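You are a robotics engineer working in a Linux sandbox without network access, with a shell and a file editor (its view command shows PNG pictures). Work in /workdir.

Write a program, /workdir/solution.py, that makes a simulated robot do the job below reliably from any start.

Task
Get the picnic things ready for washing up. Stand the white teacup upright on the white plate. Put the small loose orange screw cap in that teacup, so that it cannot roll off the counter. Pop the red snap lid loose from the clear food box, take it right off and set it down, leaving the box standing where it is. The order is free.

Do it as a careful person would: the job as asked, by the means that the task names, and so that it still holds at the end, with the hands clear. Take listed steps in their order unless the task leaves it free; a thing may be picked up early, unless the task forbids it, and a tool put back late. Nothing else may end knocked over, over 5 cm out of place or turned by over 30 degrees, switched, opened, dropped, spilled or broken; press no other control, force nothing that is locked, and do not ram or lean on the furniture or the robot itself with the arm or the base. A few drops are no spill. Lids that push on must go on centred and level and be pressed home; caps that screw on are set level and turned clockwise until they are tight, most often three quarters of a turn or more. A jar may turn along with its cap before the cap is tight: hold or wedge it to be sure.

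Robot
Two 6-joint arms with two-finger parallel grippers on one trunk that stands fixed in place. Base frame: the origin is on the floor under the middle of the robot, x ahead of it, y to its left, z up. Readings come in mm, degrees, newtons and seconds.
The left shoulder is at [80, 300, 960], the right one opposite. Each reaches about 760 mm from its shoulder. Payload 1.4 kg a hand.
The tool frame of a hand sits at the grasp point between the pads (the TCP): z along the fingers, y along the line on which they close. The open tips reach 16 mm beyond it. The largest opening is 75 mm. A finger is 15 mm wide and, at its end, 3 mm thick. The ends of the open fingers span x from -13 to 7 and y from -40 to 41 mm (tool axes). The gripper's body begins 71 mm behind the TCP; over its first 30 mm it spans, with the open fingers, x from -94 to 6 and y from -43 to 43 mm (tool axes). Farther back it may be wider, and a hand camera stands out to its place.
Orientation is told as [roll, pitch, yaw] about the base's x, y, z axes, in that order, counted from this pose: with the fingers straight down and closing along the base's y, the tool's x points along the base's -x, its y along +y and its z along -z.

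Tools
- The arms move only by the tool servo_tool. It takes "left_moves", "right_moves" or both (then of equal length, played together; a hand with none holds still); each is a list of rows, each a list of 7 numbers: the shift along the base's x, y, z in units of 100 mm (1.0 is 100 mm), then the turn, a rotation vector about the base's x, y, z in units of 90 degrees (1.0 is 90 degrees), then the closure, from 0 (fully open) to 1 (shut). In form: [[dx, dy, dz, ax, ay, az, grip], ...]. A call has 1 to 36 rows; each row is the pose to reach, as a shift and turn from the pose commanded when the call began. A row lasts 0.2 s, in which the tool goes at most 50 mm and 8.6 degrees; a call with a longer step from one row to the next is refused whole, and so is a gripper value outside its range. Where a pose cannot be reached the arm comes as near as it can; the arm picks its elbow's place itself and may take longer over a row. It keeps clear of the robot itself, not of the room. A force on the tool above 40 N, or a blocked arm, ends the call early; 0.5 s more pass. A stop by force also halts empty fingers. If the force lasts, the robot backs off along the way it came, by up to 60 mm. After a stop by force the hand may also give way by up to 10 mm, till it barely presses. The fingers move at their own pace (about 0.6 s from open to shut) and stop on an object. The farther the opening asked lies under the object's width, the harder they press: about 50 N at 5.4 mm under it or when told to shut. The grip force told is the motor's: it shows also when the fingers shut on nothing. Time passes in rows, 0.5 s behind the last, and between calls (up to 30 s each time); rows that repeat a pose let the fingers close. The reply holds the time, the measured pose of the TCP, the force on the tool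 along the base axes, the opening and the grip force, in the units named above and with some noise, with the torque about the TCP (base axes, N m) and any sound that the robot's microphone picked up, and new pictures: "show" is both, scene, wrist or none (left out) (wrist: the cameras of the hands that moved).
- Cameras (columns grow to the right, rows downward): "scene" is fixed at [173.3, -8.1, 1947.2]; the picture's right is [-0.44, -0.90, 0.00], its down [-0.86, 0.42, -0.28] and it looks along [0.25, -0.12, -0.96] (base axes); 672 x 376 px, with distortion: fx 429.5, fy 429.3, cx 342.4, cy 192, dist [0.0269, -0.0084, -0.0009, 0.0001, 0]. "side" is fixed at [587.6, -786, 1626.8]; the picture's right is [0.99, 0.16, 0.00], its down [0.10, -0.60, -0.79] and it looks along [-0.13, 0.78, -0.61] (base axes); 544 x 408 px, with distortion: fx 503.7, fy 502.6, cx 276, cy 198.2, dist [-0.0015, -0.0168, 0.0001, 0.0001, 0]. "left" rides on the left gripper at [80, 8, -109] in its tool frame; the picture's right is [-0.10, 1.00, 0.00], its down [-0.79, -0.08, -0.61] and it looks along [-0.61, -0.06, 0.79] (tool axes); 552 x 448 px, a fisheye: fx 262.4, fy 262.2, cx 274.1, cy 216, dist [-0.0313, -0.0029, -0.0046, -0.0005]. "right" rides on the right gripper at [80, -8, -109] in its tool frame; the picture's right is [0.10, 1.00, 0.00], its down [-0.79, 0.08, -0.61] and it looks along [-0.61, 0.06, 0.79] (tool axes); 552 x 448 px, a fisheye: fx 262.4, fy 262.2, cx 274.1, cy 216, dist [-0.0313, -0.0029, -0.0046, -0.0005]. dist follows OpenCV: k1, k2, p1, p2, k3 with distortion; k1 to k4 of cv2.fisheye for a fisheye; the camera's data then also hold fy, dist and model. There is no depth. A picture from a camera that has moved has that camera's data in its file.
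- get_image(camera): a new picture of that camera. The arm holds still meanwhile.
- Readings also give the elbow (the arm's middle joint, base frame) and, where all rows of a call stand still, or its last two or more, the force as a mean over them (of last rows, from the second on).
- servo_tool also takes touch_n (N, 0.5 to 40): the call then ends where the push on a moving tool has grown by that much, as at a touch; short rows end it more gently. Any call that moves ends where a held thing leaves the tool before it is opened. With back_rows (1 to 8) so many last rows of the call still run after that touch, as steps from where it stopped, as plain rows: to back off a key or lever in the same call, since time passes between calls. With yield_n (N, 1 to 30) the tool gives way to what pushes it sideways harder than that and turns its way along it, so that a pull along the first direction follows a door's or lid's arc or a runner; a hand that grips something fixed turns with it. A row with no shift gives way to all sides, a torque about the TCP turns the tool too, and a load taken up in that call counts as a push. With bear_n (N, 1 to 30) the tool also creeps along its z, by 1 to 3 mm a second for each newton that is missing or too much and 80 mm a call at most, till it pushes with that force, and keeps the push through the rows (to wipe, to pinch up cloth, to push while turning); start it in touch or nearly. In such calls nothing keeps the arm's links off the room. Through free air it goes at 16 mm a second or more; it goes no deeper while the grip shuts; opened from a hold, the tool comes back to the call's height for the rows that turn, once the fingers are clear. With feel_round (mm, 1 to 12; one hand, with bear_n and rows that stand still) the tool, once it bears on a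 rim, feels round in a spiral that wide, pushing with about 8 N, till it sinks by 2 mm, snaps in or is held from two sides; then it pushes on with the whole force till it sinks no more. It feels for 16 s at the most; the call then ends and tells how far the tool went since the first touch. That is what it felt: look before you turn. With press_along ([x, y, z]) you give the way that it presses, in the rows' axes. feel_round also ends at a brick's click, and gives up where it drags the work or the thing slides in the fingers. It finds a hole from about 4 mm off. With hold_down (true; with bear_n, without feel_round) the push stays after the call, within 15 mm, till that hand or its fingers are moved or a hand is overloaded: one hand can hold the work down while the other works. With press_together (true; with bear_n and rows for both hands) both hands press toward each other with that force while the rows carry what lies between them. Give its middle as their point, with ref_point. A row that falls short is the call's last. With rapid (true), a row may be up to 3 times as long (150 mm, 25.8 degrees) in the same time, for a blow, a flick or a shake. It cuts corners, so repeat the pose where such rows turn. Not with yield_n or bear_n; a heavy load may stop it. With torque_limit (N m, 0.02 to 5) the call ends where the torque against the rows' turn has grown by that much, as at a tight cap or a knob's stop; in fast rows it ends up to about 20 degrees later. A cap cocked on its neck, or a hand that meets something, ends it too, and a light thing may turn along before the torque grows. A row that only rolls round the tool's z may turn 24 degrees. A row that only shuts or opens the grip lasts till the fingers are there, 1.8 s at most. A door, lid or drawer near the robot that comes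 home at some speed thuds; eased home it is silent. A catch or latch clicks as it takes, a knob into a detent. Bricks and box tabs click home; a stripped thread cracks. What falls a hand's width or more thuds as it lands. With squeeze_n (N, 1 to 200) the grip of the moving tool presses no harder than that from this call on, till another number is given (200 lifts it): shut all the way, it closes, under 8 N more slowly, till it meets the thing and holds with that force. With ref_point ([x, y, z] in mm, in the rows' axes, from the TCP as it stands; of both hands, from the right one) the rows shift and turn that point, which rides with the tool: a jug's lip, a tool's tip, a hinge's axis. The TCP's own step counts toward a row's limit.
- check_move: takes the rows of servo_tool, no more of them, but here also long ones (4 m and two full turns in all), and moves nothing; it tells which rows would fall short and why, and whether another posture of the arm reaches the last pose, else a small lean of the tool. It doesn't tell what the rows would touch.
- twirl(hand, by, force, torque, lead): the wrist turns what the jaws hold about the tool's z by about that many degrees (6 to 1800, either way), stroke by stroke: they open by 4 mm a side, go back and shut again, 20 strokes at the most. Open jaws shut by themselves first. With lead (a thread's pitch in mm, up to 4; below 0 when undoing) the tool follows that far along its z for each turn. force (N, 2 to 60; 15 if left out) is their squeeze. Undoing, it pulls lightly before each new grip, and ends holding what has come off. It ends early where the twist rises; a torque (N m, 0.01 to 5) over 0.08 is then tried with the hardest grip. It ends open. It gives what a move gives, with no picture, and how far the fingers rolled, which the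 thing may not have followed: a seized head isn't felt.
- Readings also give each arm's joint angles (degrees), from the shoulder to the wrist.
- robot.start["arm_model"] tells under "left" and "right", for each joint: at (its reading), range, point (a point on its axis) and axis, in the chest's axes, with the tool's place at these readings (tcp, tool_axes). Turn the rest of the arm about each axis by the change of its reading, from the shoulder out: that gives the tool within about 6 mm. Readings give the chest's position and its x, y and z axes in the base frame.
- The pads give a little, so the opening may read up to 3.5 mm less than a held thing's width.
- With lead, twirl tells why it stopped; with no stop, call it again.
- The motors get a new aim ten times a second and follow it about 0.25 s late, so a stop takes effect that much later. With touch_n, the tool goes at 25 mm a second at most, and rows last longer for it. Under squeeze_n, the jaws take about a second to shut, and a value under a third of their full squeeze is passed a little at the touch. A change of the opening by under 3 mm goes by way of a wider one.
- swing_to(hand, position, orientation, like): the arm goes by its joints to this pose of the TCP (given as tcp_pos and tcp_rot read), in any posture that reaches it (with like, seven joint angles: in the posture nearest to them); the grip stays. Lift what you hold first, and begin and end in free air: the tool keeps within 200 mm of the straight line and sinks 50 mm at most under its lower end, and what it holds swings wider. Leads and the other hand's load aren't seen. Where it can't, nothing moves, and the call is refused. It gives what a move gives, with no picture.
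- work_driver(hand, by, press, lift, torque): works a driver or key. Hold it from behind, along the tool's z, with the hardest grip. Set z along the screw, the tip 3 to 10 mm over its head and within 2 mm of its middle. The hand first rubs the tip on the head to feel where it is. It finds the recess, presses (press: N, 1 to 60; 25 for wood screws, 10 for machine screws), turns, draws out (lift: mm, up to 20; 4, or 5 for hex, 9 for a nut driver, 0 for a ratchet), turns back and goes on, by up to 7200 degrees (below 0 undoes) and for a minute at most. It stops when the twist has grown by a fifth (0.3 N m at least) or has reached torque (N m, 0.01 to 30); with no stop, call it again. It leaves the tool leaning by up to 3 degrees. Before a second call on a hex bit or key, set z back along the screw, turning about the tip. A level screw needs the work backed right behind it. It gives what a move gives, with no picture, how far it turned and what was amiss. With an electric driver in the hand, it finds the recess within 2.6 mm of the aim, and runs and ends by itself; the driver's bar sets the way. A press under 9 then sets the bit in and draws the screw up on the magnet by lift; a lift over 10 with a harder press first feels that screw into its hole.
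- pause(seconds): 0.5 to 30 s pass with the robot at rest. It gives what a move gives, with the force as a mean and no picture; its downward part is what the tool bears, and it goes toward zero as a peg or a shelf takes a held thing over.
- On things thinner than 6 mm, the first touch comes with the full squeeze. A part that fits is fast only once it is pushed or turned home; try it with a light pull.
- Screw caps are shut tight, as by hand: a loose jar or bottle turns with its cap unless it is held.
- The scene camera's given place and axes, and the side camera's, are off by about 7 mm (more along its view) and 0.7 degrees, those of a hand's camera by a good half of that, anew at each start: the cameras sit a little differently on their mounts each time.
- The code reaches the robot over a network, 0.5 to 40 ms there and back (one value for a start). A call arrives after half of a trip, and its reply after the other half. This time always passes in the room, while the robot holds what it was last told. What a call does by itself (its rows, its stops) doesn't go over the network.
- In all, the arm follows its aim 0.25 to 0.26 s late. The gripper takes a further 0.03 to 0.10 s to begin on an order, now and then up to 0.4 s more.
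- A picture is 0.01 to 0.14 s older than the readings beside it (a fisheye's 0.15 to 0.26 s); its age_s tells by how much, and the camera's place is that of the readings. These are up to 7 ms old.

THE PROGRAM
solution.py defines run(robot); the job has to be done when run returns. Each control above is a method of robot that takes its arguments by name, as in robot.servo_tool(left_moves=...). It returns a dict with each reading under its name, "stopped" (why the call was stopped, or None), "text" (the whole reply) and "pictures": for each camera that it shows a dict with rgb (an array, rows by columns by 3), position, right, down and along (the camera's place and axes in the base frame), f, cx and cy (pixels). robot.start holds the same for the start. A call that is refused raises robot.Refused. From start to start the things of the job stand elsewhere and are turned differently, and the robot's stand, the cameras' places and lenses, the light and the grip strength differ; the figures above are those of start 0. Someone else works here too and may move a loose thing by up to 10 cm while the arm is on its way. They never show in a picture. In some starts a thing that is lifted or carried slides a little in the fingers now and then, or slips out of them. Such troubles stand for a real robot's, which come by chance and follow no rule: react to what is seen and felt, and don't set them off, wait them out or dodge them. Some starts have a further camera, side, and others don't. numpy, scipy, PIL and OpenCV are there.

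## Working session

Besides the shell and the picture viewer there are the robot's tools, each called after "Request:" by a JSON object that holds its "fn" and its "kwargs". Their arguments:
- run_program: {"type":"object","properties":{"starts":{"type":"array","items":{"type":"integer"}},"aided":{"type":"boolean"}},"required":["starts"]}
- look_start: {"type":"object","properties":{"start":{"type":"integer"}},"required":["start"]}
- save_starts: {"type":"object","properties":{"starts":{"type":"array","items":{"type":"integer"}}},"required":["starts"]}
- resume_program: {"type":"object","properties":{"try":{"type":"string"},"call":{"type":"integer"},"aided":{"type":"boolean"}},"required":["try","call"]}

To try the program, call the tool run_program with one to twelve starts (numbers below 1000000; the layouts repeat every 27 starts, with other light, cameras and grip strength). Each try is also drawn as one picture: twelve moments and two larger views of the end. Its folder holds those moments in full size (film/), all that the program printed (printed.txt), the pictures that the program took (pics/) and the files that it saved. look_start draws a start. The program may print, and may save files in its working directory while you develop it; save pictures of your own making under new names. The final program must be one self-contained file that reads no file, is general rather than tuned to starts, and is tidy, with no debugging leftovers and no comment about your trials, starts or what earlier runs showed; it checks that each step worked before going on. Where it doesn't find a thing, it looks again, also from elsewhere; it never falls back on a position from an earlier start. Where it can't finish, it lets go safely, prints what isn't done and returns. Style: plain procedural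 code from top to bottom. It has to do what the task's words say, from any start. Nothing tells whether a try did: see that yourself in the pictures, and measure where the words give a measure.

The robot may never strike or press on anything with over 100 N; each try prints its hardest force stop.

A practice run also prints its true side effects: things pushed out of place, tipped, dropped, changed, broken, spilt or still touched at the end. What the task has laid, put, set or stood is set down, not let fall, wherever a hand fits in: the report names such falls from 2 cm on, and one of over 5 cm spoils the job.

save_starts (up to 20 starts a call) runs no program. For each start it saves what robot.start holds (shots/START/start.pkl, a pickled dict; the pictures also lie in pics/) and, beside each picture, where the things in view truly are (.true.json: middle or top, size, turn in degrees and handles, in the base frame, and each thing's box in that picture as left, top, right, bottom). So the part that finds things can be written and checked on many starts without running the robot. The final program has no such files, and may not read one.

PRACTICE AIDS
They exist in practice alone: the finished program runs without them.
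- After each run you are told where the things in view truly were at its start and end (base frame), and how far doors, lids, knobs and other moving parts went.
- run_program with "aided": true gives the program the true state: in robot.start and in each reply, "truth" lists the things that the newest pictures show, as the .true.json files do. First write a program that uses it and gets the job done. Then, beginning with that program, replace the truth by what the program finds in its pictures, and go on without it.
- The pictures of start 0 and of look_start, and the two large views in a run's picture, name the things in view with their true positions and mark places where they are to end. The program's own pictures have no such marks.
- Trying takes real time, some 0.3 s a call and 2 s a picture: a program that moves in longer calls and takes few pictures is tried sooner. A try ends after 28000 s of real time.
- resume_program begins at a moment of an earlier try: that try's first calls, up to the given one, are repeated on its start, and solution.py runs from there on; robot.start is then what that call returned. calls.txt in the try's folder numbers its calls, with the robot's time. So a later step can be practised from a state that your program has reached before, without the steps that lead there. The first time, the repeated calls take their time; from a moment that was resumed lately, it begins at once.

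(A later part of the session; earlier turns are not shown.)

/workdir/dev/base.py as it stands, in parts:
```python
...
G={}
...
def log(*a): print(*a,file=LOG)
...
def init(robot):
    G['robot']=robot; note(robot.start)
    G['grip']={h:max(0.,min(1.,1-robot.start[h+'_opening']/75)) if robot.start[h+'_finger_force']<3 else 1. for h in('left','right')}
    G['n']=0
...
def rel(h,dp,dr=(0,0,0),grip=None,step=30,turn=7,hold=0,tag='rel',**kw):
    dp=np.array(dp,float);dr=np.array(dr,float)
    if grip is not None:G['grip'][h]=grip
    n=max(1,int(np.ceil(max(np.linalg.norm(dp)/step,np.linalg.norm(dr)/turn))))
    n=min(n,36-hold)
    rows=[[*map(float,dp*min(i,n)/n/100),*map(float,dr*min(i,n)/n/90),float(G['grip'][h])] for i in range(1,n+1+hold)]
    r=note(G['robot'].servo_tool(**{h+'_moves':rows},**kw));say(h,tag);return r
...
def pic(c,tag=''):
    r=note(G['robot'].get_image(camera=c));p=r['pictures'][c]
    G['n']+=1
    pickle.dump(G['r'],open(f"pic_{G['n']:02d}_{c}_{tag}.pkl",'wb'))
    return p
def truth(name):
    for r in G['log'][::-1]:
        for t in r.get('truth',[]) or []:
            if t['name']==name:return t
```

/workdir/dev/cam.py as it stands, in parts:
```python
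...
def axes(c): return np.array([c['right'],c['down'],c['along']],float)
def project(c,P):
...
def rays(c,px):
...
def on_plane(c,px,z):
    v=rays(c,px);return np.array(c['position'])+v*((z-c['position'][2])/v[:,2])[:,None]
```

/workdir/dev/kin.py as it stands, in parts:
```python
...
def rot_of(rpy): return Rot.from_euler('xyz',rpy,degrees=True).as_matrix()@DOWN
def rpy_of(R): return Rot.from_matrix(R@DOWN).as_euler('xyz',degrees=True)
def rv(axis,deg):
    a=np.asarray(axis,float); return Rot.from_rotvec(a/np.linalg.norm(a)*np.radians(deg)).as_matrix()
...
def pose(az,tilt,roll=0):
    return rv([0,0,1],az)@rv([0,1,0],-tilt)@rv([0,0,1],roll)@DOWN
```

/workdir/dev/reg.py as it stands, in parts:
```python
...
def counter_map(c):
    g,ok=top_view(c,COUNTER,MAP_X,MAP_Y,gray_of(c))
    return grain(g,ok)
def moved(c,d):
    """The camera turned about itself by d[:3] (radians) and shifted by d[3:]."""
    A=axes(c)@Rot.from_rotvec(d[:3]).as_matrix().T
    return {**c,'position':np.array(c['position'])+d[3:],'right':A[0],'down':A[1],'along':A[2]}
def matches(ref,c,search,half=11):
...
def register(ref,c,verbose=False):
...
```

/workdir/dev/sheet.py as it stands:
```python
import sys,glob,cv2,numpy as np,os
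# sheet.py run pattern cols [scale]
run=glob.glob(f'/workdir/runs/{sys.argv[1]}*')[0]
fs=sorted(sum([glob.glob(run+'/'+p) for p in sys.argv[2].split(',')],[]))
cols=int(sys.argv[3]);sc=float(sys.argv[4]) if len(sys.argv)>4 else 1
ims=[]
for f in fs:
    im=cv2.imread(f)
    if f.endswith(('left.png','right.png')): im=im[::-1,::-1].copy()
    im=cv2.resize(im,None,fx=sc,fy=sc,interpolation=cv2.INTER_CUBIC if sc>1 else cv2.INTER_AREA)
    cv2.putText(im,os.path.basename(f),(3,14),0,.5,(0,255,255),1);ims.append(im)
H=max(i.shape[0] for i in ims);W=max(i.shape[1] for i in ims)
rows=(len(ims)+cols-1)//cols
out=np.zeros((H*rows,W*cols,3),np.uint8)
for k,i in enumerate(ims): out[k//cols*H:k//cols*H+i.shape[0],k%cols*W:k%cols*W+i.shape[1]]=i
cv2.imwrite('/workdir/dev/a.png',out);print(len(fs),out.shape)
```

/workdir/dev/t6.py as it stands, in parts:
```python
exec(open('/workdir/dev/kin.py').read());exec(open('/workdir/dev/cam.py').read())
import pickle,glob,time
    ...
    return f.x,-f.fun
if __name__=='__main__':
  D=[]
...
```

View /workdir/dev/a.png

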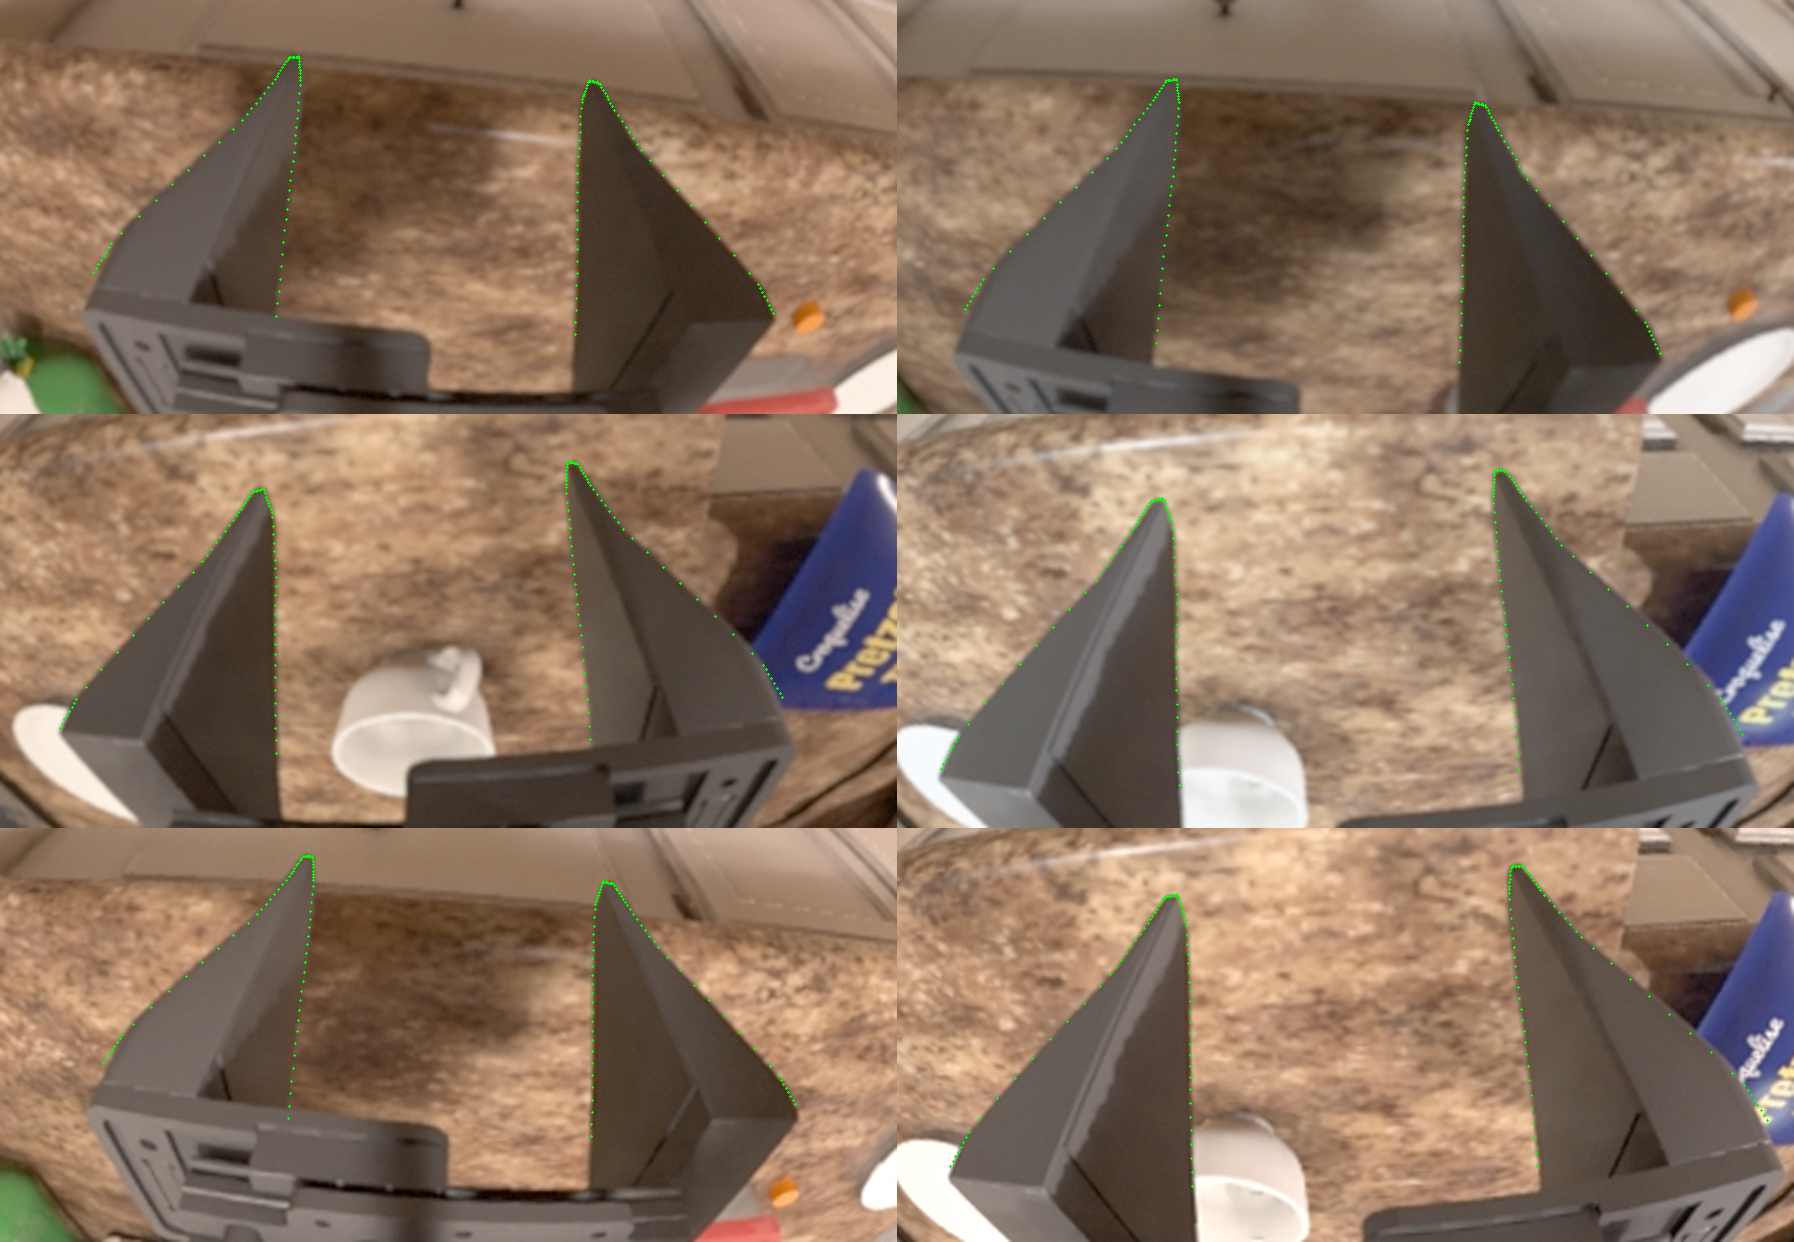

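```bash
cd /workdir; cat > dev/t8.py <<'E'
exec(open('/workdir/dev/kin.py').read());exec(open('/workdir/dev/cam.py').read());exec(open('/workdir/dev/reg.py').read())
import pickle,glob,time,json
def cams(run,s):
  st=pickle.load(open(f'/workdir/shots/{s}/start.pkl','rb'));ref=counter_map(st['pictures']['scene']);L=[]
  for h in('left','right'):
    d=np.zeros(6)
    for f in [None]+sorted(glob.glob(f'/workdir/runs/{run}_start{s}/pic_*_{h}_*.pkl')):
        r=st if f is None else pickle.load(open(f,'rb'));c=r['pictures'][h]
        c2,n=register(ref,moved(c,d))
        if n>20:
            d=np.r_[Rot.from_matrix(axes(c2).T@axes(c)).as_rotvec(),c2['position']-c['position']]
            L.append((h,c2,r[h+'_opening']))
  return st['pictures']['scene'],L
pickle.dump({s:cams(r,s) for r,s in(('005',0),('006',1),('006',4),('006',12))},open('/workdir/dev/cams.pkl','wb'))
E
python3 dev/t8.py
cat > dev/t9.py <<'E'
exec(open('/workdir/dev/kin.py').read());exec(open('/workdir/dev/cam.py').read())
import pickle
D=pickle.load(open('/workdir/dev/cams.pkl','rb'))
def persp(c,tgt,W,H,sc):
    C=np.array(c['position']);z=np.array(tgt)-C;Dd=np.linalg.norm(z);z/=Dd;x=np.cross(z,[0,0,1]);x/=np.linalg.norm(x);y=np.cross(z,x)
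    u,v=np.meshgrid(np.arange(W)-W//2,np.arange(H)-H//2);F=Dd*sc
    m=project(c,C+u[...,None]*x+v[...,None]*y+F*z).astype(np.float32)
    im=cv2.remap(c['rgb'][:,:,::-1].copy(),m[...,0],m[...,1],cv2.INTER_CUBIC)
    def pp(p):
        d=np.array(p)-C;return np.stack([W//2+F*(d@x)/(d@z),H//2+F*(d@y)/(d@z)],-1)
    return im,pp
if __name__=='__main__':
  ims=[]
  for s,t in((1,[490,280,945]),(4,[530,211,945])):
    for h,c,o in [x for x in D[s][1] if x[0]=='left'][:]:
        im,_=persp(c,t,320,240,2.2);cv2.putText(im,str(len(ims)),(3,14),0,.5,(0,255,255),1);ims.append(im)
  cv2.imwrite('/workdir/dev/a.png',np.vstack([np.hstack(ims[i*6:i*6+6]) for i in range(6)]))
E
python3 dev/t9.py
```

```text
(no output)
```

View /workdir/dev/a.png

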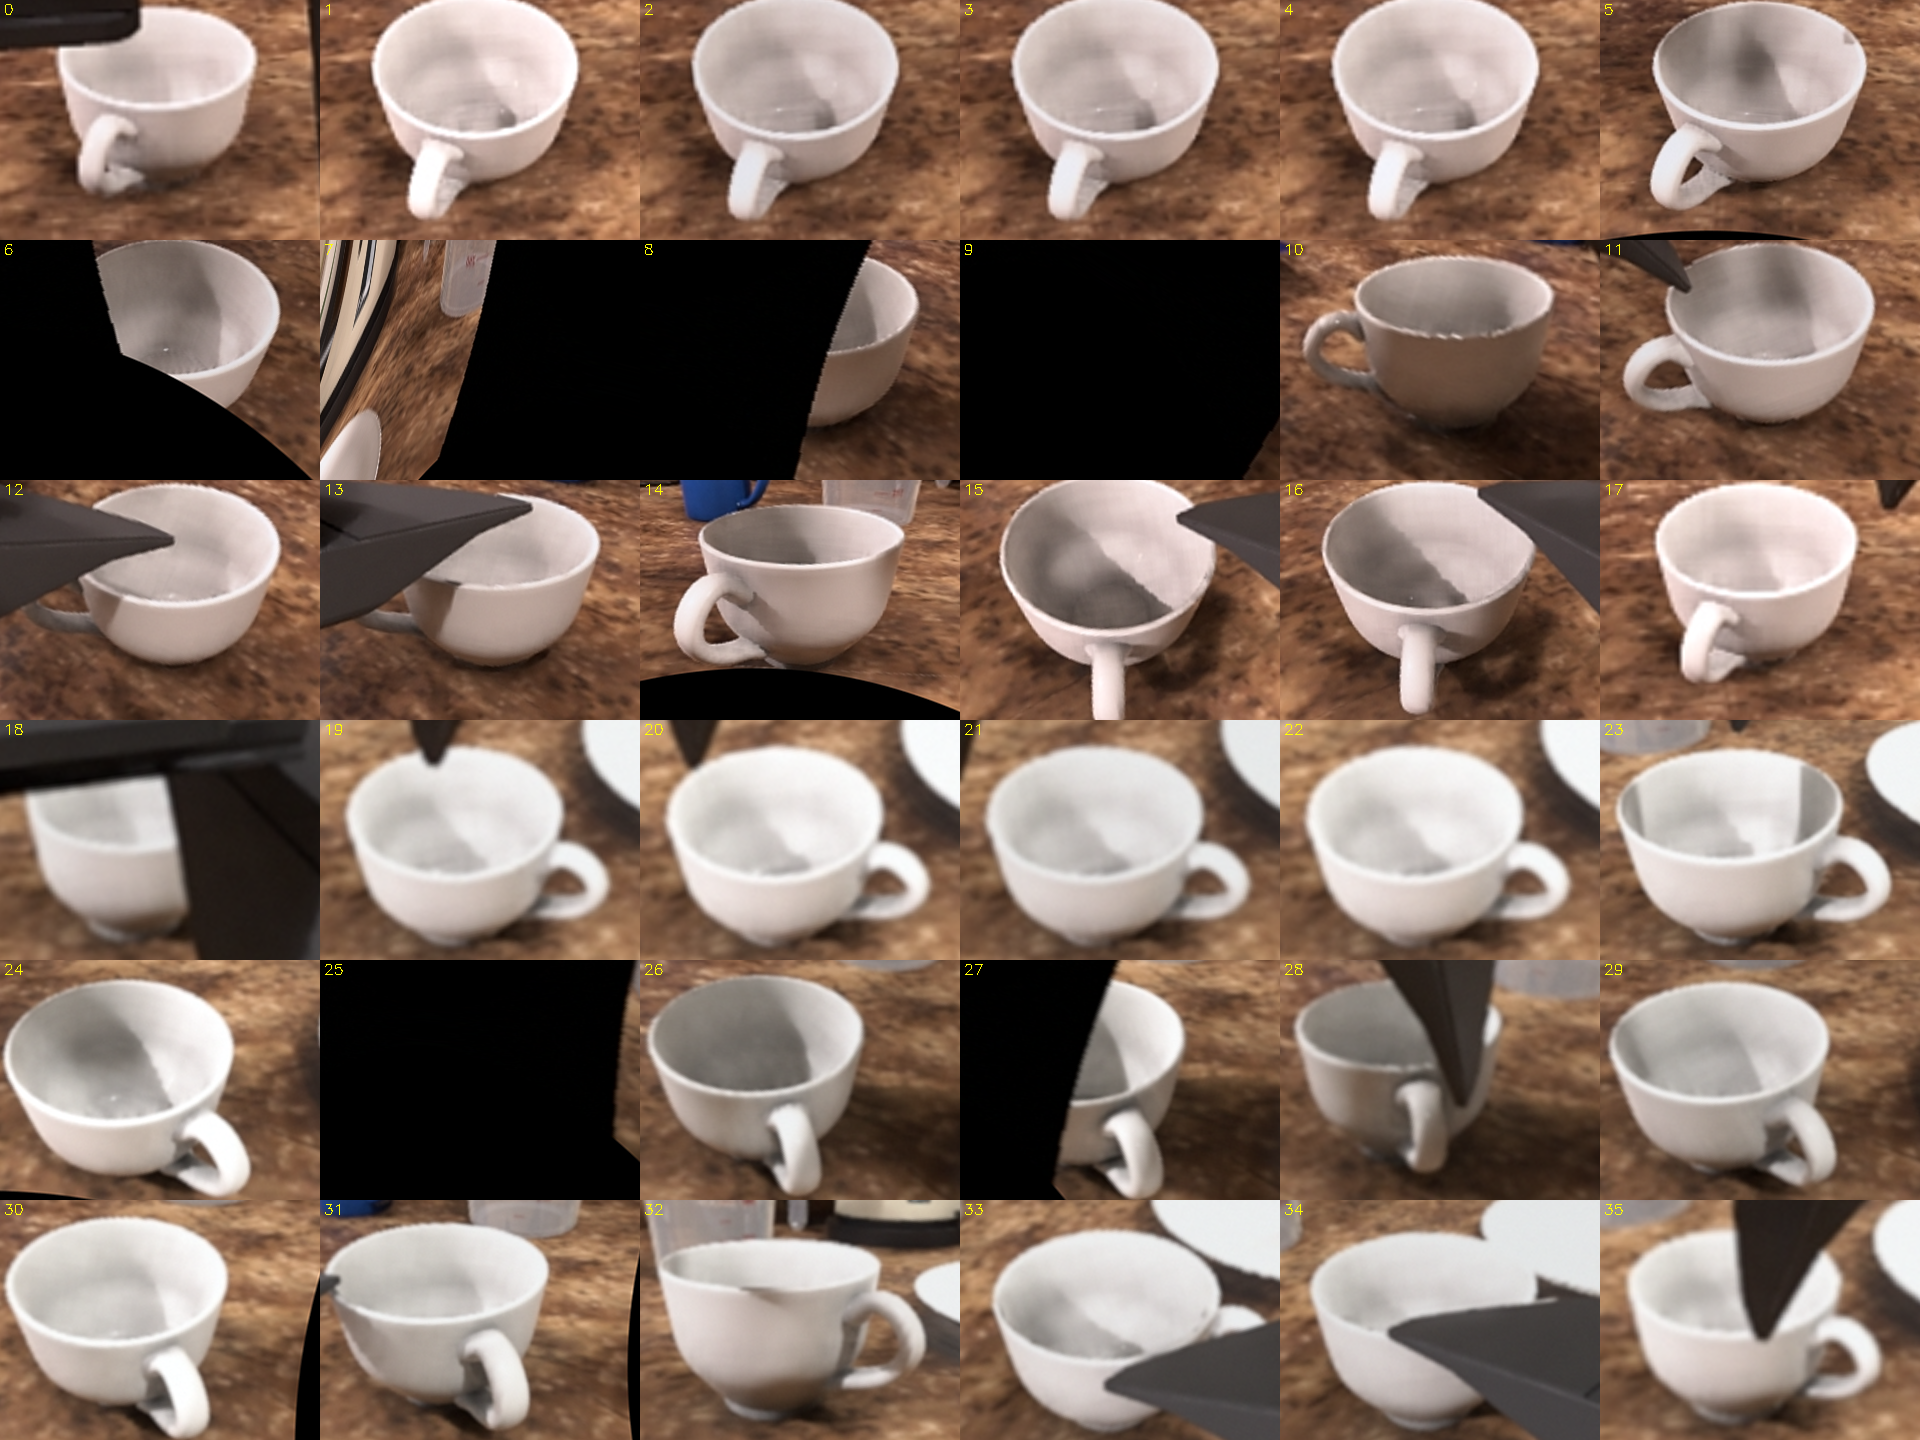

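```bash
cd /workdir; cat > dev/fitlid.py <<'E'
exec(open('/workdir/dev/t9.py').read().split("if __name__")[0])
def red_mask(c):
    f=cv2.GaussianBlur(c['rgb'].astype(np.float32),(0,0),.7);R,Gr,B=f[...,0],f[...,1],f[...,2]
    return (R-Gr>.40*R+4)&(Gr-B<.22*(R-Gr))
def lid_pts(x,y,yaw,a=85,b=49,r=20,z0=965,z1=982,e=3):
    t=np.radians(np.arange(0,91,10.));o=[]
    for z,k in((z0,0),(z1-e,0),(z1-.3*e,.3*e),(z1,e)):
        for sx,sy in((1,1),(1,-1),(-1,-1),(-1,1)):
            o.append(np.c_[sx*(a-r+(r-k)*np.cos(t)),sy*(b-r+(r-k)*np.sin(t)),0*t+z])
    return np.vstack(o)@rv([0,0,1],yaw).T+[x,y,0]
def hull_dist(c,V,pts):
    C=c['position'];z=pts.mean(0)-C;Dd=np.linalg.norm(z);z=z/Dd;x=np.cross(z,[0.1,0.9,.3]);x/=np.linalg.norm(x);B=np.array([x,np.cross(z,x)]).T
    p=(pts-C)@B/((pts-C)@z)[:,None]*Dd;q=V@B/(V@z)[:,None]*Dd
    H=p[cv2.convexHull(p.astype(np.float32),returnPoints=False)[:,0]];E=np.roll(H,-1,0)-H;N=E[:,::-1]*[1,-1]/np.linalg.norm(E,axis=1,keepdims=True)
    return (q@N.T-(N*H).sum(1)).max(1)
for s in(1,4,12,0):
  obs=[]
  for h,c,o in D[s][1]:
    if h!='right':continue
    m=red_mask(c).astype(np.uint8);m=cv2.morphologyEx(m,cv2.MORPH_OPEN,np.ones((3,3)))
    cs=cv2.findContours(m,0,cv2.CHAIN_APPROX_NONE)[0]
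    if not cs: continue
    k=max(cs,key=cv2.contourArea)
    if cv2.contourArea(k)>2000: obs.append((c,rays(c,k[::3,0])))
  def res(p): return np.concatenate([hull_dist(c,V,lid_pts(*p))+.3 for c,V in obs])
  f=least_squares(res,[580,-250,90,85,49,20,965,982,3],loss='soft_l1',f_scale=1);f=least_squares(res,f.x,loss='cauchy',f_scale=.7)
  print(s,len(obs),f.x.round(1),np.median(abs(f.fun)))
  if s==1:
    ims=[]
    for c,V in obs[3:12]:
        im,pp=persp(c,[580,-250,950],600,380,2.6);im=(255*(im/255)**.7).astype(np.uint8)
        for p in pp(lid_pts(*f.x)):cv2.circle(im,tuple(p.round().astype(int)),1,(0,255,0),-1)
        for p in pp(lid_pts(*f.x[:3],70,36,18,914,965,0)[:40]):cv2.circle(im,tuple(p.round().astype(int)),1,(255,255,0),-1)
        for p in pp(lid_pts(*f.x[:3],77,41,18,964,965,0)[:40]):cv2.circle(im,tuple(p.round().astype(int)),1,(255,0,0),-1)
        ims.append(im)
    cv2.imwrite('/workdir/dev/a.png',np.vstack([np.hstack(ims[i*3:i*3+3]) for i in range(3)]))
E
python3 dev/fitlid.py
```

```text
1 16 [ 579.7 -235.9   91.2   83.7   47.8   29.   964.8  982.1    4.8] 0.630375229307802
4 16 [ 576.4 -236.9   90.9   83.8   47.4   28.7  964.6  982.2    5.4] 0.5373061175142453
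12 15 [ 583.1 -244.6   90.9   84.    48.3   28.8  964.8  982.6    6.2] 0.6536470811956974
0 6 [ 5.861e+02 -2.381e+02  9.060e+01  8.360e+01  4.650e+01  2.900e+01
  9.649e+02  9.805e+02  7.000e-01] 0.7911575735987495
```

View /workdir/dev/a.png

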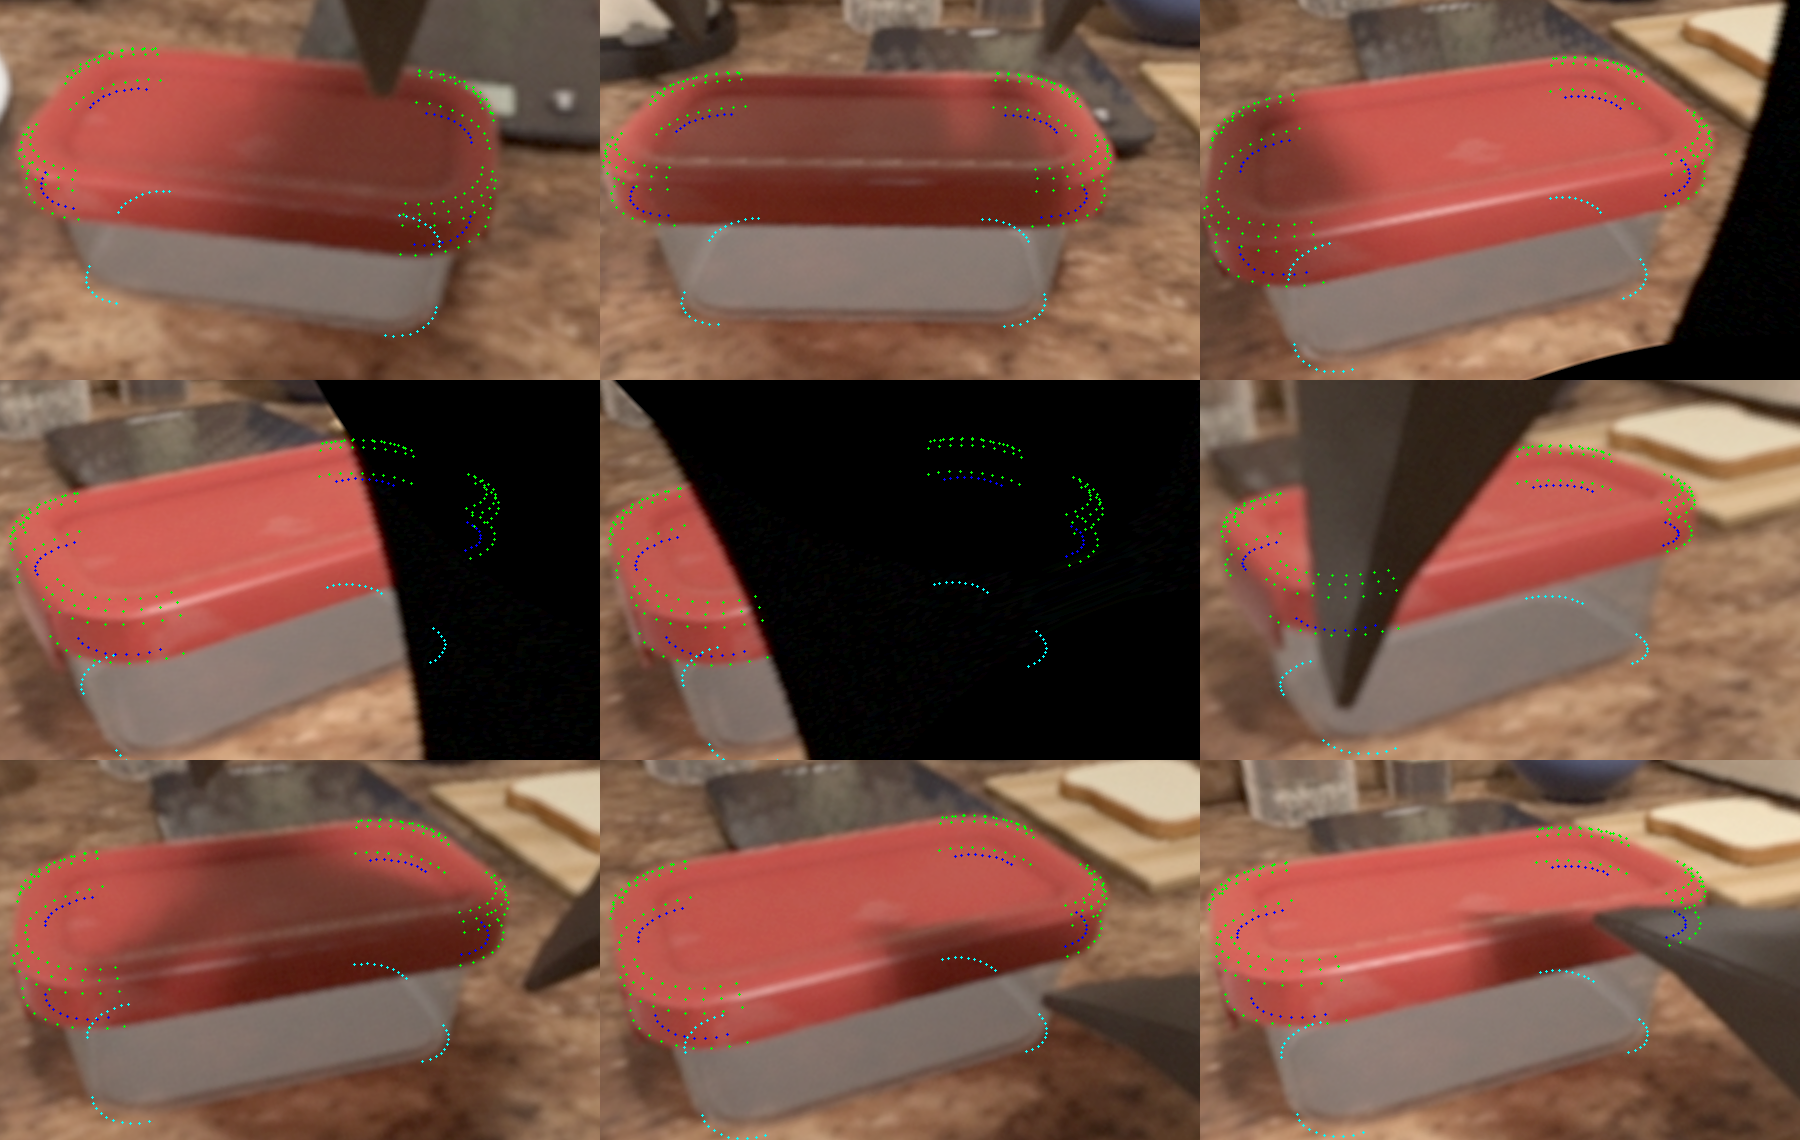

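```bash
cd /workdir; cat > dev/true.py <<'E'
from scipy.optimize import minimize
from scipy.ndimage import map_coordinates
FINGER=np.array([[8.3,23.2,-62.7],[8.3,22.1,-54.7],[8.3,6.8,-17.7],[8.3,3.2,-0.7],[8.3,1.9,9.9],[6.8,0,13.1],[-1.2,0,13.8],[-14.4,0,2.3],[-25.5,0,-14.7],[-39.4,0,-35.7]])
def toolcam(r,h):
    c=r['pictures'][h];P,T=np.array(r[h+'_tcp_pos']),rot_of(r[h+'_tcp_rot']);A=axes(c)@T
    return {**c,'position':(c['position']-P)@T,'right':A[0],'down':A[1],'along':A[2]}
def mount(r,h):
    c=toolcam(r,h);op=r[h+'_opening'];pts=[];tan=[]
    for s in(1,-1):
        W=(FINGER+[0,op/2,0])*[1,s,1]
        for a,b in zip(W[:-1],W[1:]):
            pts.append(a+(np.arange(8)+.5)[:,None]/8*(b-a));tan.append(np.tile((b-a)*.01*s,(8,1)))
    P,Tn=np.vstack(pts),np.vstack(tan)
    l=np.log(cv2.GaussianBlur(c['rgb'].astype(np.float32),(0,0),.6)+20);m=l.mean(2,keepdims=True);img=(l-m)*3+m
    t=project(c,P+Tn)-project(c,P);L=np.linalg.norm(t,axis=1,keepdims=True);n=t[:,::-1]*[1,-1]/L;w=np.sqrt(L.reshape(-1,8).mean(1))
    def score(D):
        a=project(c,P+D[:,None]);v=[cv2.remap(img,(a+k*n).astype(np.float32),None,cv2.INTER_LINEAR) for k in(.8,-.8)]
        g=(v[0]-v[1]).reshape(len(D),-1,8,3).mean(2)
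        return (np.sqrt(np.linalg.norm(g,axis=2)+.02)*w).sum(1)
    d=np.zeros(3)
    for span,n1,n2 in((10,21,7),(1.5,7,9),(.4,5,7)):
        g=np.linspace(-span,span,n1);D=d+np.stack(np.meshgrid(g,g,np.linspace(-1.5*span,1.5*span,n2)),-1).reshape(-1,3)@axes(c)
        d=D[score(D).argmax()]
    return c['position']-d,axes(c)
def begin(robot):
    init(robot);st=robot.start;G['ref']=counter_map(st['pictures']['scene']);G['mount']={};G['err']={}
    for h in('left','right'):
        G['mount'][h]=mount(st,h);G['err'][h]=(np.zeros(3),np.eye(3));fix_pose(h,st['pictures'][h])
def read(h):
    r=G['r']; return np.array(r[h+'_tcp_pos']),rot_of(r[h+'_tcp_rot'])
def now(h):
    p,t=read(h);dp,dR=G['err'][h];return p+dp,dR@t
def fix_pose(h,c):
    p,t=now(h);m,A=G['mount'][h];B=A@t.T
    c={**c,'position':p+t@m,'right':B[0],'down':B[1],'along':B[2]}
    c2,n=register(G['ref'],c)
    if n>=15:
        T=axes(c2).T@np.linalg.inv(A.T);T=Rot.from_matrix(T).as_matrix();P=c2['position']-T@m;p0,t0=read(h);G['err'][h]=(P-p0,T@t0.T);c=c2
    log('   look',h,n,'true',now(h)[0].round(1),rpy_of(now(h)[1]).round(1),'moved',(now(h)[0]-p).round(1));c['n']=n
    return c
def look(h,tag=''):
    c=fix_pose(h,pic(h,tag));pickle.dump(c,open(f"cam_{G['n']:02d}_{h}.pkl",'wb'));return c
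def go(h,P,R=None,fix=1,tag='go',tol=1.2,**kw):
    P=np.array(P,float)
    for k in range(1+fix):
        p,t=now(h)
        dr=np.zeros(3) if R is None else np.degrees(Rot.from_matrix(R@t.T).as_rotvec())
        if k and np.linalg.norm(P-p)<tol and np.linalg.norm(dr)<1.5:break
        g=.7 if k else 1
        r=rel(h,(P-p)*g,dr*g,tag=tag,**kw)
        if r['stopped']:break
    log('      at',now(h)[0].round(1),'want',P.round(1))
    return r
def red_mask(c):
    f=cv2.GaussianBlur(c['rgb'].astype(np.float32),(0,0),.7);R,Gr,B=f[...,0],f[...,1],f[...,2]
    return (R-Gr>.40*R+4)&(Gr-B<.22*(R-Gr))
def lid_pts(x,y,yaw,a=84,b=48,r=28,z0=965,z1=982,e=5):
    t=np.radians(np.arange(0,91,10.));o=[]
    for z,k in((z0,0),(z1-e,0),(z1-.3*e,.3*e),(z1,e)):
        for sx,sy in((1,1),(1,-1),(-1,-1),(-1,1)):
            o.append(np.c_[sx*(a-r+(r-k)*np.cos(t)),sy*(b-r+(r-k)*np.sin(t)),0*t+z])
    return np.vstack(o)@rv([0,0,1],yaw).T+[x,y,0]
def hull_dist(c,V,pts):
    C=c['position'];z=pts.mean(0)-C;Dd=np.linalg.norm(z);z=z/Dd;x=np.cross(z,[0.1,0.9,.3]);x/=np.linalg.norm(x);B=np.array([x,np.cross(z,x)]).T
    p=(pts-C)@B/((pts-C)@z)[:,None]*Dd;q=V@B/(V@z)[:,None]*Dd
    H=p[cv2.convexHull(p.astype(np.float32),returnPoints=False)[:,0]];E=np.roll(H,-1,0)-H;N=E[:,::-1]*[1,-1]/np.linalg.norm(E,axis=1,keepdims=True)
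    return (q@N.T-(N*H).sum(1)).max(1)
def find_lid(c,p0=None):
    m=cv2.morphologyEx(red_mask(c).astype(np.uint8),cv2.MORPH_OPEN,np.ones((3,3)))
    k=max(cv2.findContours(m,0,cv2.CHAIN_APPROX_NONE)[0],key=cv2.contourArea)[:,0]
    if p0 is None:p0=[*on_plane(c,k,978).mean(0)[:2],90]
    V=rays(c,k);res=lambda p:hull_dist(c,V,lid_pts(*p))+.3
    f=least_squares(res,p0,loss='soft_l1');f=least_squares(res,f.x,loss='cauchy',f_scale=.7)
    log('   lid',f.x.round(1),np.median(abs(f.fun)).round(2));return f.x
E
cat > dev/e3.py <<'E'
def run(robot):
    begin(robot);h='right'
    L=find_lid(robot.start['pictures']['scene'])
    go(h,[330,-330,1070],pose(0,20),fix=0)
    go(h,[430,L[1],1060],pose(0,40),fix=0);L=find_lid(look(h),L)
    R=pose(0,82,-90)
    go(h,[470,L[1],1010],R,fix=0,grip=.5);look(h)
    go(h,[490,L[1],972],R);L=find_lid(look(h),L)
    x=L[0]-48+7-15
    go(h,[x-15,L[1],973],R,fix=2);look(h)
    go(h,[x,L[1],973],R,fix=1,step=5);find_lid(look(h),L)
    rel(h,[0,0,0],grip=1,hold=5,tag='shut');look(h);log(truth('lid'),truth('food box'))
    for i in range(4):
        rel(h,[0,0,10],step=2.5,hold=2,tag='lift');look(h);log(truth('lid'),truth('food box'))
    pic('side')
E
cat > dev/mk.sh <<'E'
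cd /workdir; cat dev/kin.py dev/cam.py dev/reg.py dev/base.py dev/true.py dev/$1.py > solution.py
E
sh dev/mk.sh e3
```

```text
(no output)
```

Request:
{"fn": "run_program", "kwargs": {"starts": [0], "aided": true}}

```text
start 0: the program ran to its end; ended at 27 s after 26 calls; force stops 0; side effects: food box/cap is still touched; picture: runs/007_start0/film.png
truly, at the start (base frame, mm): teacup middle [444.0, 112.0, 945.0], turned -178.0 degrees; side plate middle [620.0, -10.0, 924.0], turned -90.0 degrees; orange bottle cap middle [481.0, -83.0, 922.0], turned 51.0 degrees; food box middle [580.0, -250.0, 944.0], turned -90.0 degrees; blue snack bag middle [482.0, 606.0, 940.0], turned 166.0 degrees; lid middle [580.0, -250.0, 973.0], turned -90.0 degrees; towel drawer middle [629.0, 399.0, 783.0], slid to -0.0 (shut 0.0, open 450.0)
truly, at the end (base frame, mm): teacup middle [444.0, 112.0, 945.0], turned -178.0 degrees; side plate middle [620.0, -10.0, 924.0], turned -90.0 degrees; orange bottle cap middle [481.0, -83.0, 922.0], turned 51.0 degrees; food box middle [573.0, -251.0, 955.0], turned -90.0 degrees; lid middle [576.0, -250.0, 984.0], turned -90.0 degrees; kitchen scale tare button middle [694.0, -375.0, 933.0], slid to -0.0 (shut 0.0, open 2.0); kitchen scale middle [780.0, -320.0, 923.0], turned -90.0 degrees; kettle switch middle [783.0, -88.0, 952.0], turned to 0.0 degrees (shut 0.0, open 14.0); slice of bread middle [719.0, -520.0, 933.0]; bread board middle [720.0, -520.0, 920.0], turned -90.0 degrees; blue snack bag middle [482.0, 606.0, 940.0], turned 166.0 degrees; kettle middle [880.0, -63.0, 1028.0], turned -90.0 degrees; towel drawer middle [629.0, 399.0, 783.0], slid to -0.0 (shut 0.0, open 450.0); kettle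 base middle [880.0, -32.0, 925.0], turned -90.0 degrees; kettle lid middle [881.0, -35.0, 1129.0], turned to -0.0 degrees (shut 0.0, open 82.0); jar of rice middle [965.0, -250.0, 993.0], turned -90.0 degrees
truly, parts that move: towel drawer slides from 0 (shut) to 450 (open) mm: -0 at the start, -0 to -0 on the way, -0 at the end; kitchen scale tare button slides from 0 (shut) to 2 (open) mm: -0 at the start, -0 to -0 on the way, -0 at the end; kettle switch turns from 0 (shut) to 14 (open) degrees: 0 at the start, 0 to 0 on the way, 0 at the end; kettle lid turns from 0 (shut) to 82 (open) degrees: -0 at the start, -0 to -0 on the way, -0 at the end
```

```bash
cd /workdir; R=$(ls -d runs/*|tail -1); echo $R; cut -c1-330 $R/log.txt | sed "s/'size': \[[^]]*\], //g"; python3 dev/sheet.py $(basename $R) 'pics/0[1-9]?_right.png,pics/0[1-9]?_side.png' 4 .85
```

```text
runs/007_start0
   look left 63 true [ 306.9  305.  1031.6] [-2.  -1.4  2.2] moved [1.3 4.2 0. ]
   look right 46 true [ 259.4 -442.8 1026.7] [3.2 1.5 1.2] moved [17.4 21.6 -7.4]
   lid [ 587.9 -238.    91. ] 0.8
go           t=2.5 r p=[312.7, -350.5, 1076.2] r=[-3.3, -22.5, -1.4] F=[2.4, -2.1, 3.2] T=[0.07, 0.09, 0.07] o=75.1 f=0.2 stop=None
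      at [ 330.1 -328.9 1068.8] want [ 330. -330. 1070.]
go           t=4.0 r p=[410.2, -261.6, 1071.7] r=[-4.1, -43.7, 0.2] F=[-2.1, -1.8, -0.7] T=[-0.02, 0.05, 0.07] o=75.1 f=0.0 stop=None
      at [ 427.6 -240.  1064.3] want [ 430. -238. 1060.]
   look right 190 true [ 420.3 -257.3 1056. ] [ -4.5 -39.3   2.3] moved [ -7.3 -17.4  -8.3]
   lid [ 588.4 -238.5   90.3] 0.43
go           t=8.1 r p=[461.7, -242.5, 1026.2] r=[81.1, 0.9, -94.0] F=[-0.8, -0.7, 2.9] T=[-0.06, 0.07, 0.02] o=38.0 f=0.0 stop=None
      at [ 471.8 -238.2 1010.5] want [ 470.  -238.5 1010. ]
   look right 53 true [ 486.3 -235.   999.9] [ 76.6  -0.3 -92.8] moved [ 14.5   3.2 -10.6]
go           t=9.3 r p=[467.1, -244.4, 996.3] r=[86.3, 1.9, -91.6] F=[1.2, -0.1, 2.4] T=[0.07, 0.14, -0.04] o=38.0 f=0.1 stop=None
go           t=10.2 r p=[466.4, -245.7, 997.2] r=[86.6, 1.4, -91.2] F=[2.4, -0.8, -3.6] T=[0.06, -0.1, 0.04] o=38.0 f=0.1 stop=None
      at [ 491.  -238.2  970.9] want [ 490.  -238.5  972. ]
   look right 26 true [ 493.5 -236.2  971.4] [ 82.3   0.7 -90.1] moved [2.5 2.  0.5]
   lid [ 586.  -236.2   91.5] 0.68
go           t=11.6 r p=[484.6, -245.7, 1000.2] r=[86.7, 0.9, -91.3] F=[-5.9, 0.2, 2.2] T=[0.05, -0.03, 0.02] o=38.0 f=0.0 stop=None
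go           t=12.3 r p=[487.0, -246.4, 998.2] r=[86.1, 0.5, -91.0] F=[-5.0, -0.5, 1.3] T=[0.01, -0.02, -0.03] o=38.0 f=0.0 stop=None
go           t=13.0 r p=[487.4, -246.2, 996.2] r=[85.9, 0.6, -91.0] F=[-3.1, 0.6, 1.6] T=[-0.03, 0.05, 0.02] o=38.0 f=0.1 stop=None
      at [ 514.5 -236.7  970.4] want [ 515.  -236.2  973. ]
   look right 31 true [ 513.3 -235.6  971.6] [ 81.5  -0.2 -89.8] moved [-1.2  1.1  1.2]
go           t=14.7 r p=[504.3, -246.8, 1001.2] r=[86.7, 0.7, -91.3] F=[-5.2, -0.1, 1.1] T=[-0.01, -0.12, 0.0] o=38.0 f=0.1 stop=None
go           t=15.4 r p=[505.1, -246.5, 995.9] r=[86.0, 0.6, -91.3] F=[-2.8, 0.5, 2.8] T=[-0.02, 0.08, 0.03] o=38.0 f=0.0 stop=None
      at [ 531.  -235.9  971.3] want [ 530.  -236.2  973. ]
   look right 16 true [ 532.8 -238.2  968.6] [ 81.5   1.1 -89.8] moved [ 1.8 -2.2 -2.8]
   lid [ 581.3 -241.3  103.3] 2.77
shut         t=17.8 r p=[505.9, -246.7, 1000.6] r=[87.0, 0.8, -91.3] F=[-1.7, 0.7, 0.4] T=[0.01, -0.09, -0.04] o=16.1 f=49.9 stop=None
   look right 34 true [ 532.4 -235.6  975.8] [ 82.7  -0.1 -89.9] moved [-1.2  2.7  2.5]
{'name': 'lid', 'centre': [581.0, -250.0, 974.0], 'yaw': -90.0, 'tilt': 1, 'foot_top_z': [965.0, 983.0]} {'name': 'food box', 'centre': [580.0, -250.0, 945.0], 'yaw': -90.0, 'tilt': 1, 'foot_top_z': [914.0, 976.0]}
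lift         t=19.9 r p=[506.0, -246.5, 1003.0] r=[86.1, 0.7, -91.3] F=[0.3, 1.3, -2.7] T=[0.0, -0.17, -0.05] o=16.1 f=50.0 stop=None
   look right 34 true [ 532.3 -235.7  977.2] [ 81.8  -0.1 -89.9] moved [-0.2 -0.3 -0.9]
{'name': 'lid', 'centre': [580.0, -250.0, 975.0], 'yaw': -90.0, 'tilt': 2, 'foot_top_z': [965.0, 985.0]} {'name': 'food box', 'centre': [579.0, -250.0, 945.0], 'yaw': -90.0, 'tilt': 2, 'foot_top_z': [914.0, 977.0]}
lift         t=22.2 r p=[504.9, -246.2, 1006.0] r=[84.8, 0.6, -91.3] F=[0.0, 0.3, -3.5] T=[0.01, -0.1, -0.02] o=16.1 f=50.0 stop=None
   look right 40 true [ 530.7 -236.1  979.7] [ 80.2  -0.1 -89.9] moved [-0.5 -0.7 -0.6]
{'name': 'lid', 'centre': [579.0, -250.0, 976.0], 'yaw': -90.0, 'tilt': 3, 'foot_top_z': [964.0, 987.0]} {'name': 'food box', 'centre': [577.0, -250.0, 946.0], 'yaw': -90.0, 'tilt': 3, 'foot_top_z': [913.0, 980.0]}
lift         t=24.4 r p=[503.4, -246.6, 1008.6] r=[83.5, 0.5, -91.3] F=[-0.1, 0.1, -4.0] T=[-0.01, 0.01, -0.02] o=15.9 f=49.7 stop=None
   look right 49 true [ 528.7 -236.3  982.1] [ 79.   -0.3 -90.1] moved [-0.5  0.2 -0.2]
{'name': 'lid', 'centre': [576.0, -250.0, 976.0], 'yaw': -90.0, 'tilt': 5, 'foot_top_z': [964.0, 989.0]} {'name': 'food box', 'centre': [574.0, -250.0, 947.0], 'yaw': -90.0, 'tilt': 5, 'foot_top_z': [913.0, 982.0]}
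lift         t=26.7 r p=[503.5, -246.5, 1017.0] r=[83.1, 0.5, -91.3] F=[0.2, 1.2, -3.9] T=[-0.01, 0.0, -0.02] o=15.9 f=50.2 stop=None
   look right 50 true [ 528.3 -236.4  990.2] [ 78.6  -0.4 -90.1] moved [-0.5 -0.3 -0.3]
{'name': 'lid', 'centre': [576.0, -250.0, 984.0], 'yaw': -90.0, 'tilt': 6, 'foot_top_z': [971.0, 998.0]} {'name': 'food box', 'centre': [573.0, -251.0, 955.0], 'yaw': -90.0, 'tilt': 6, 'foot_top_z': [920.0, 990.0]}
8 (762, 1876, 3)
```

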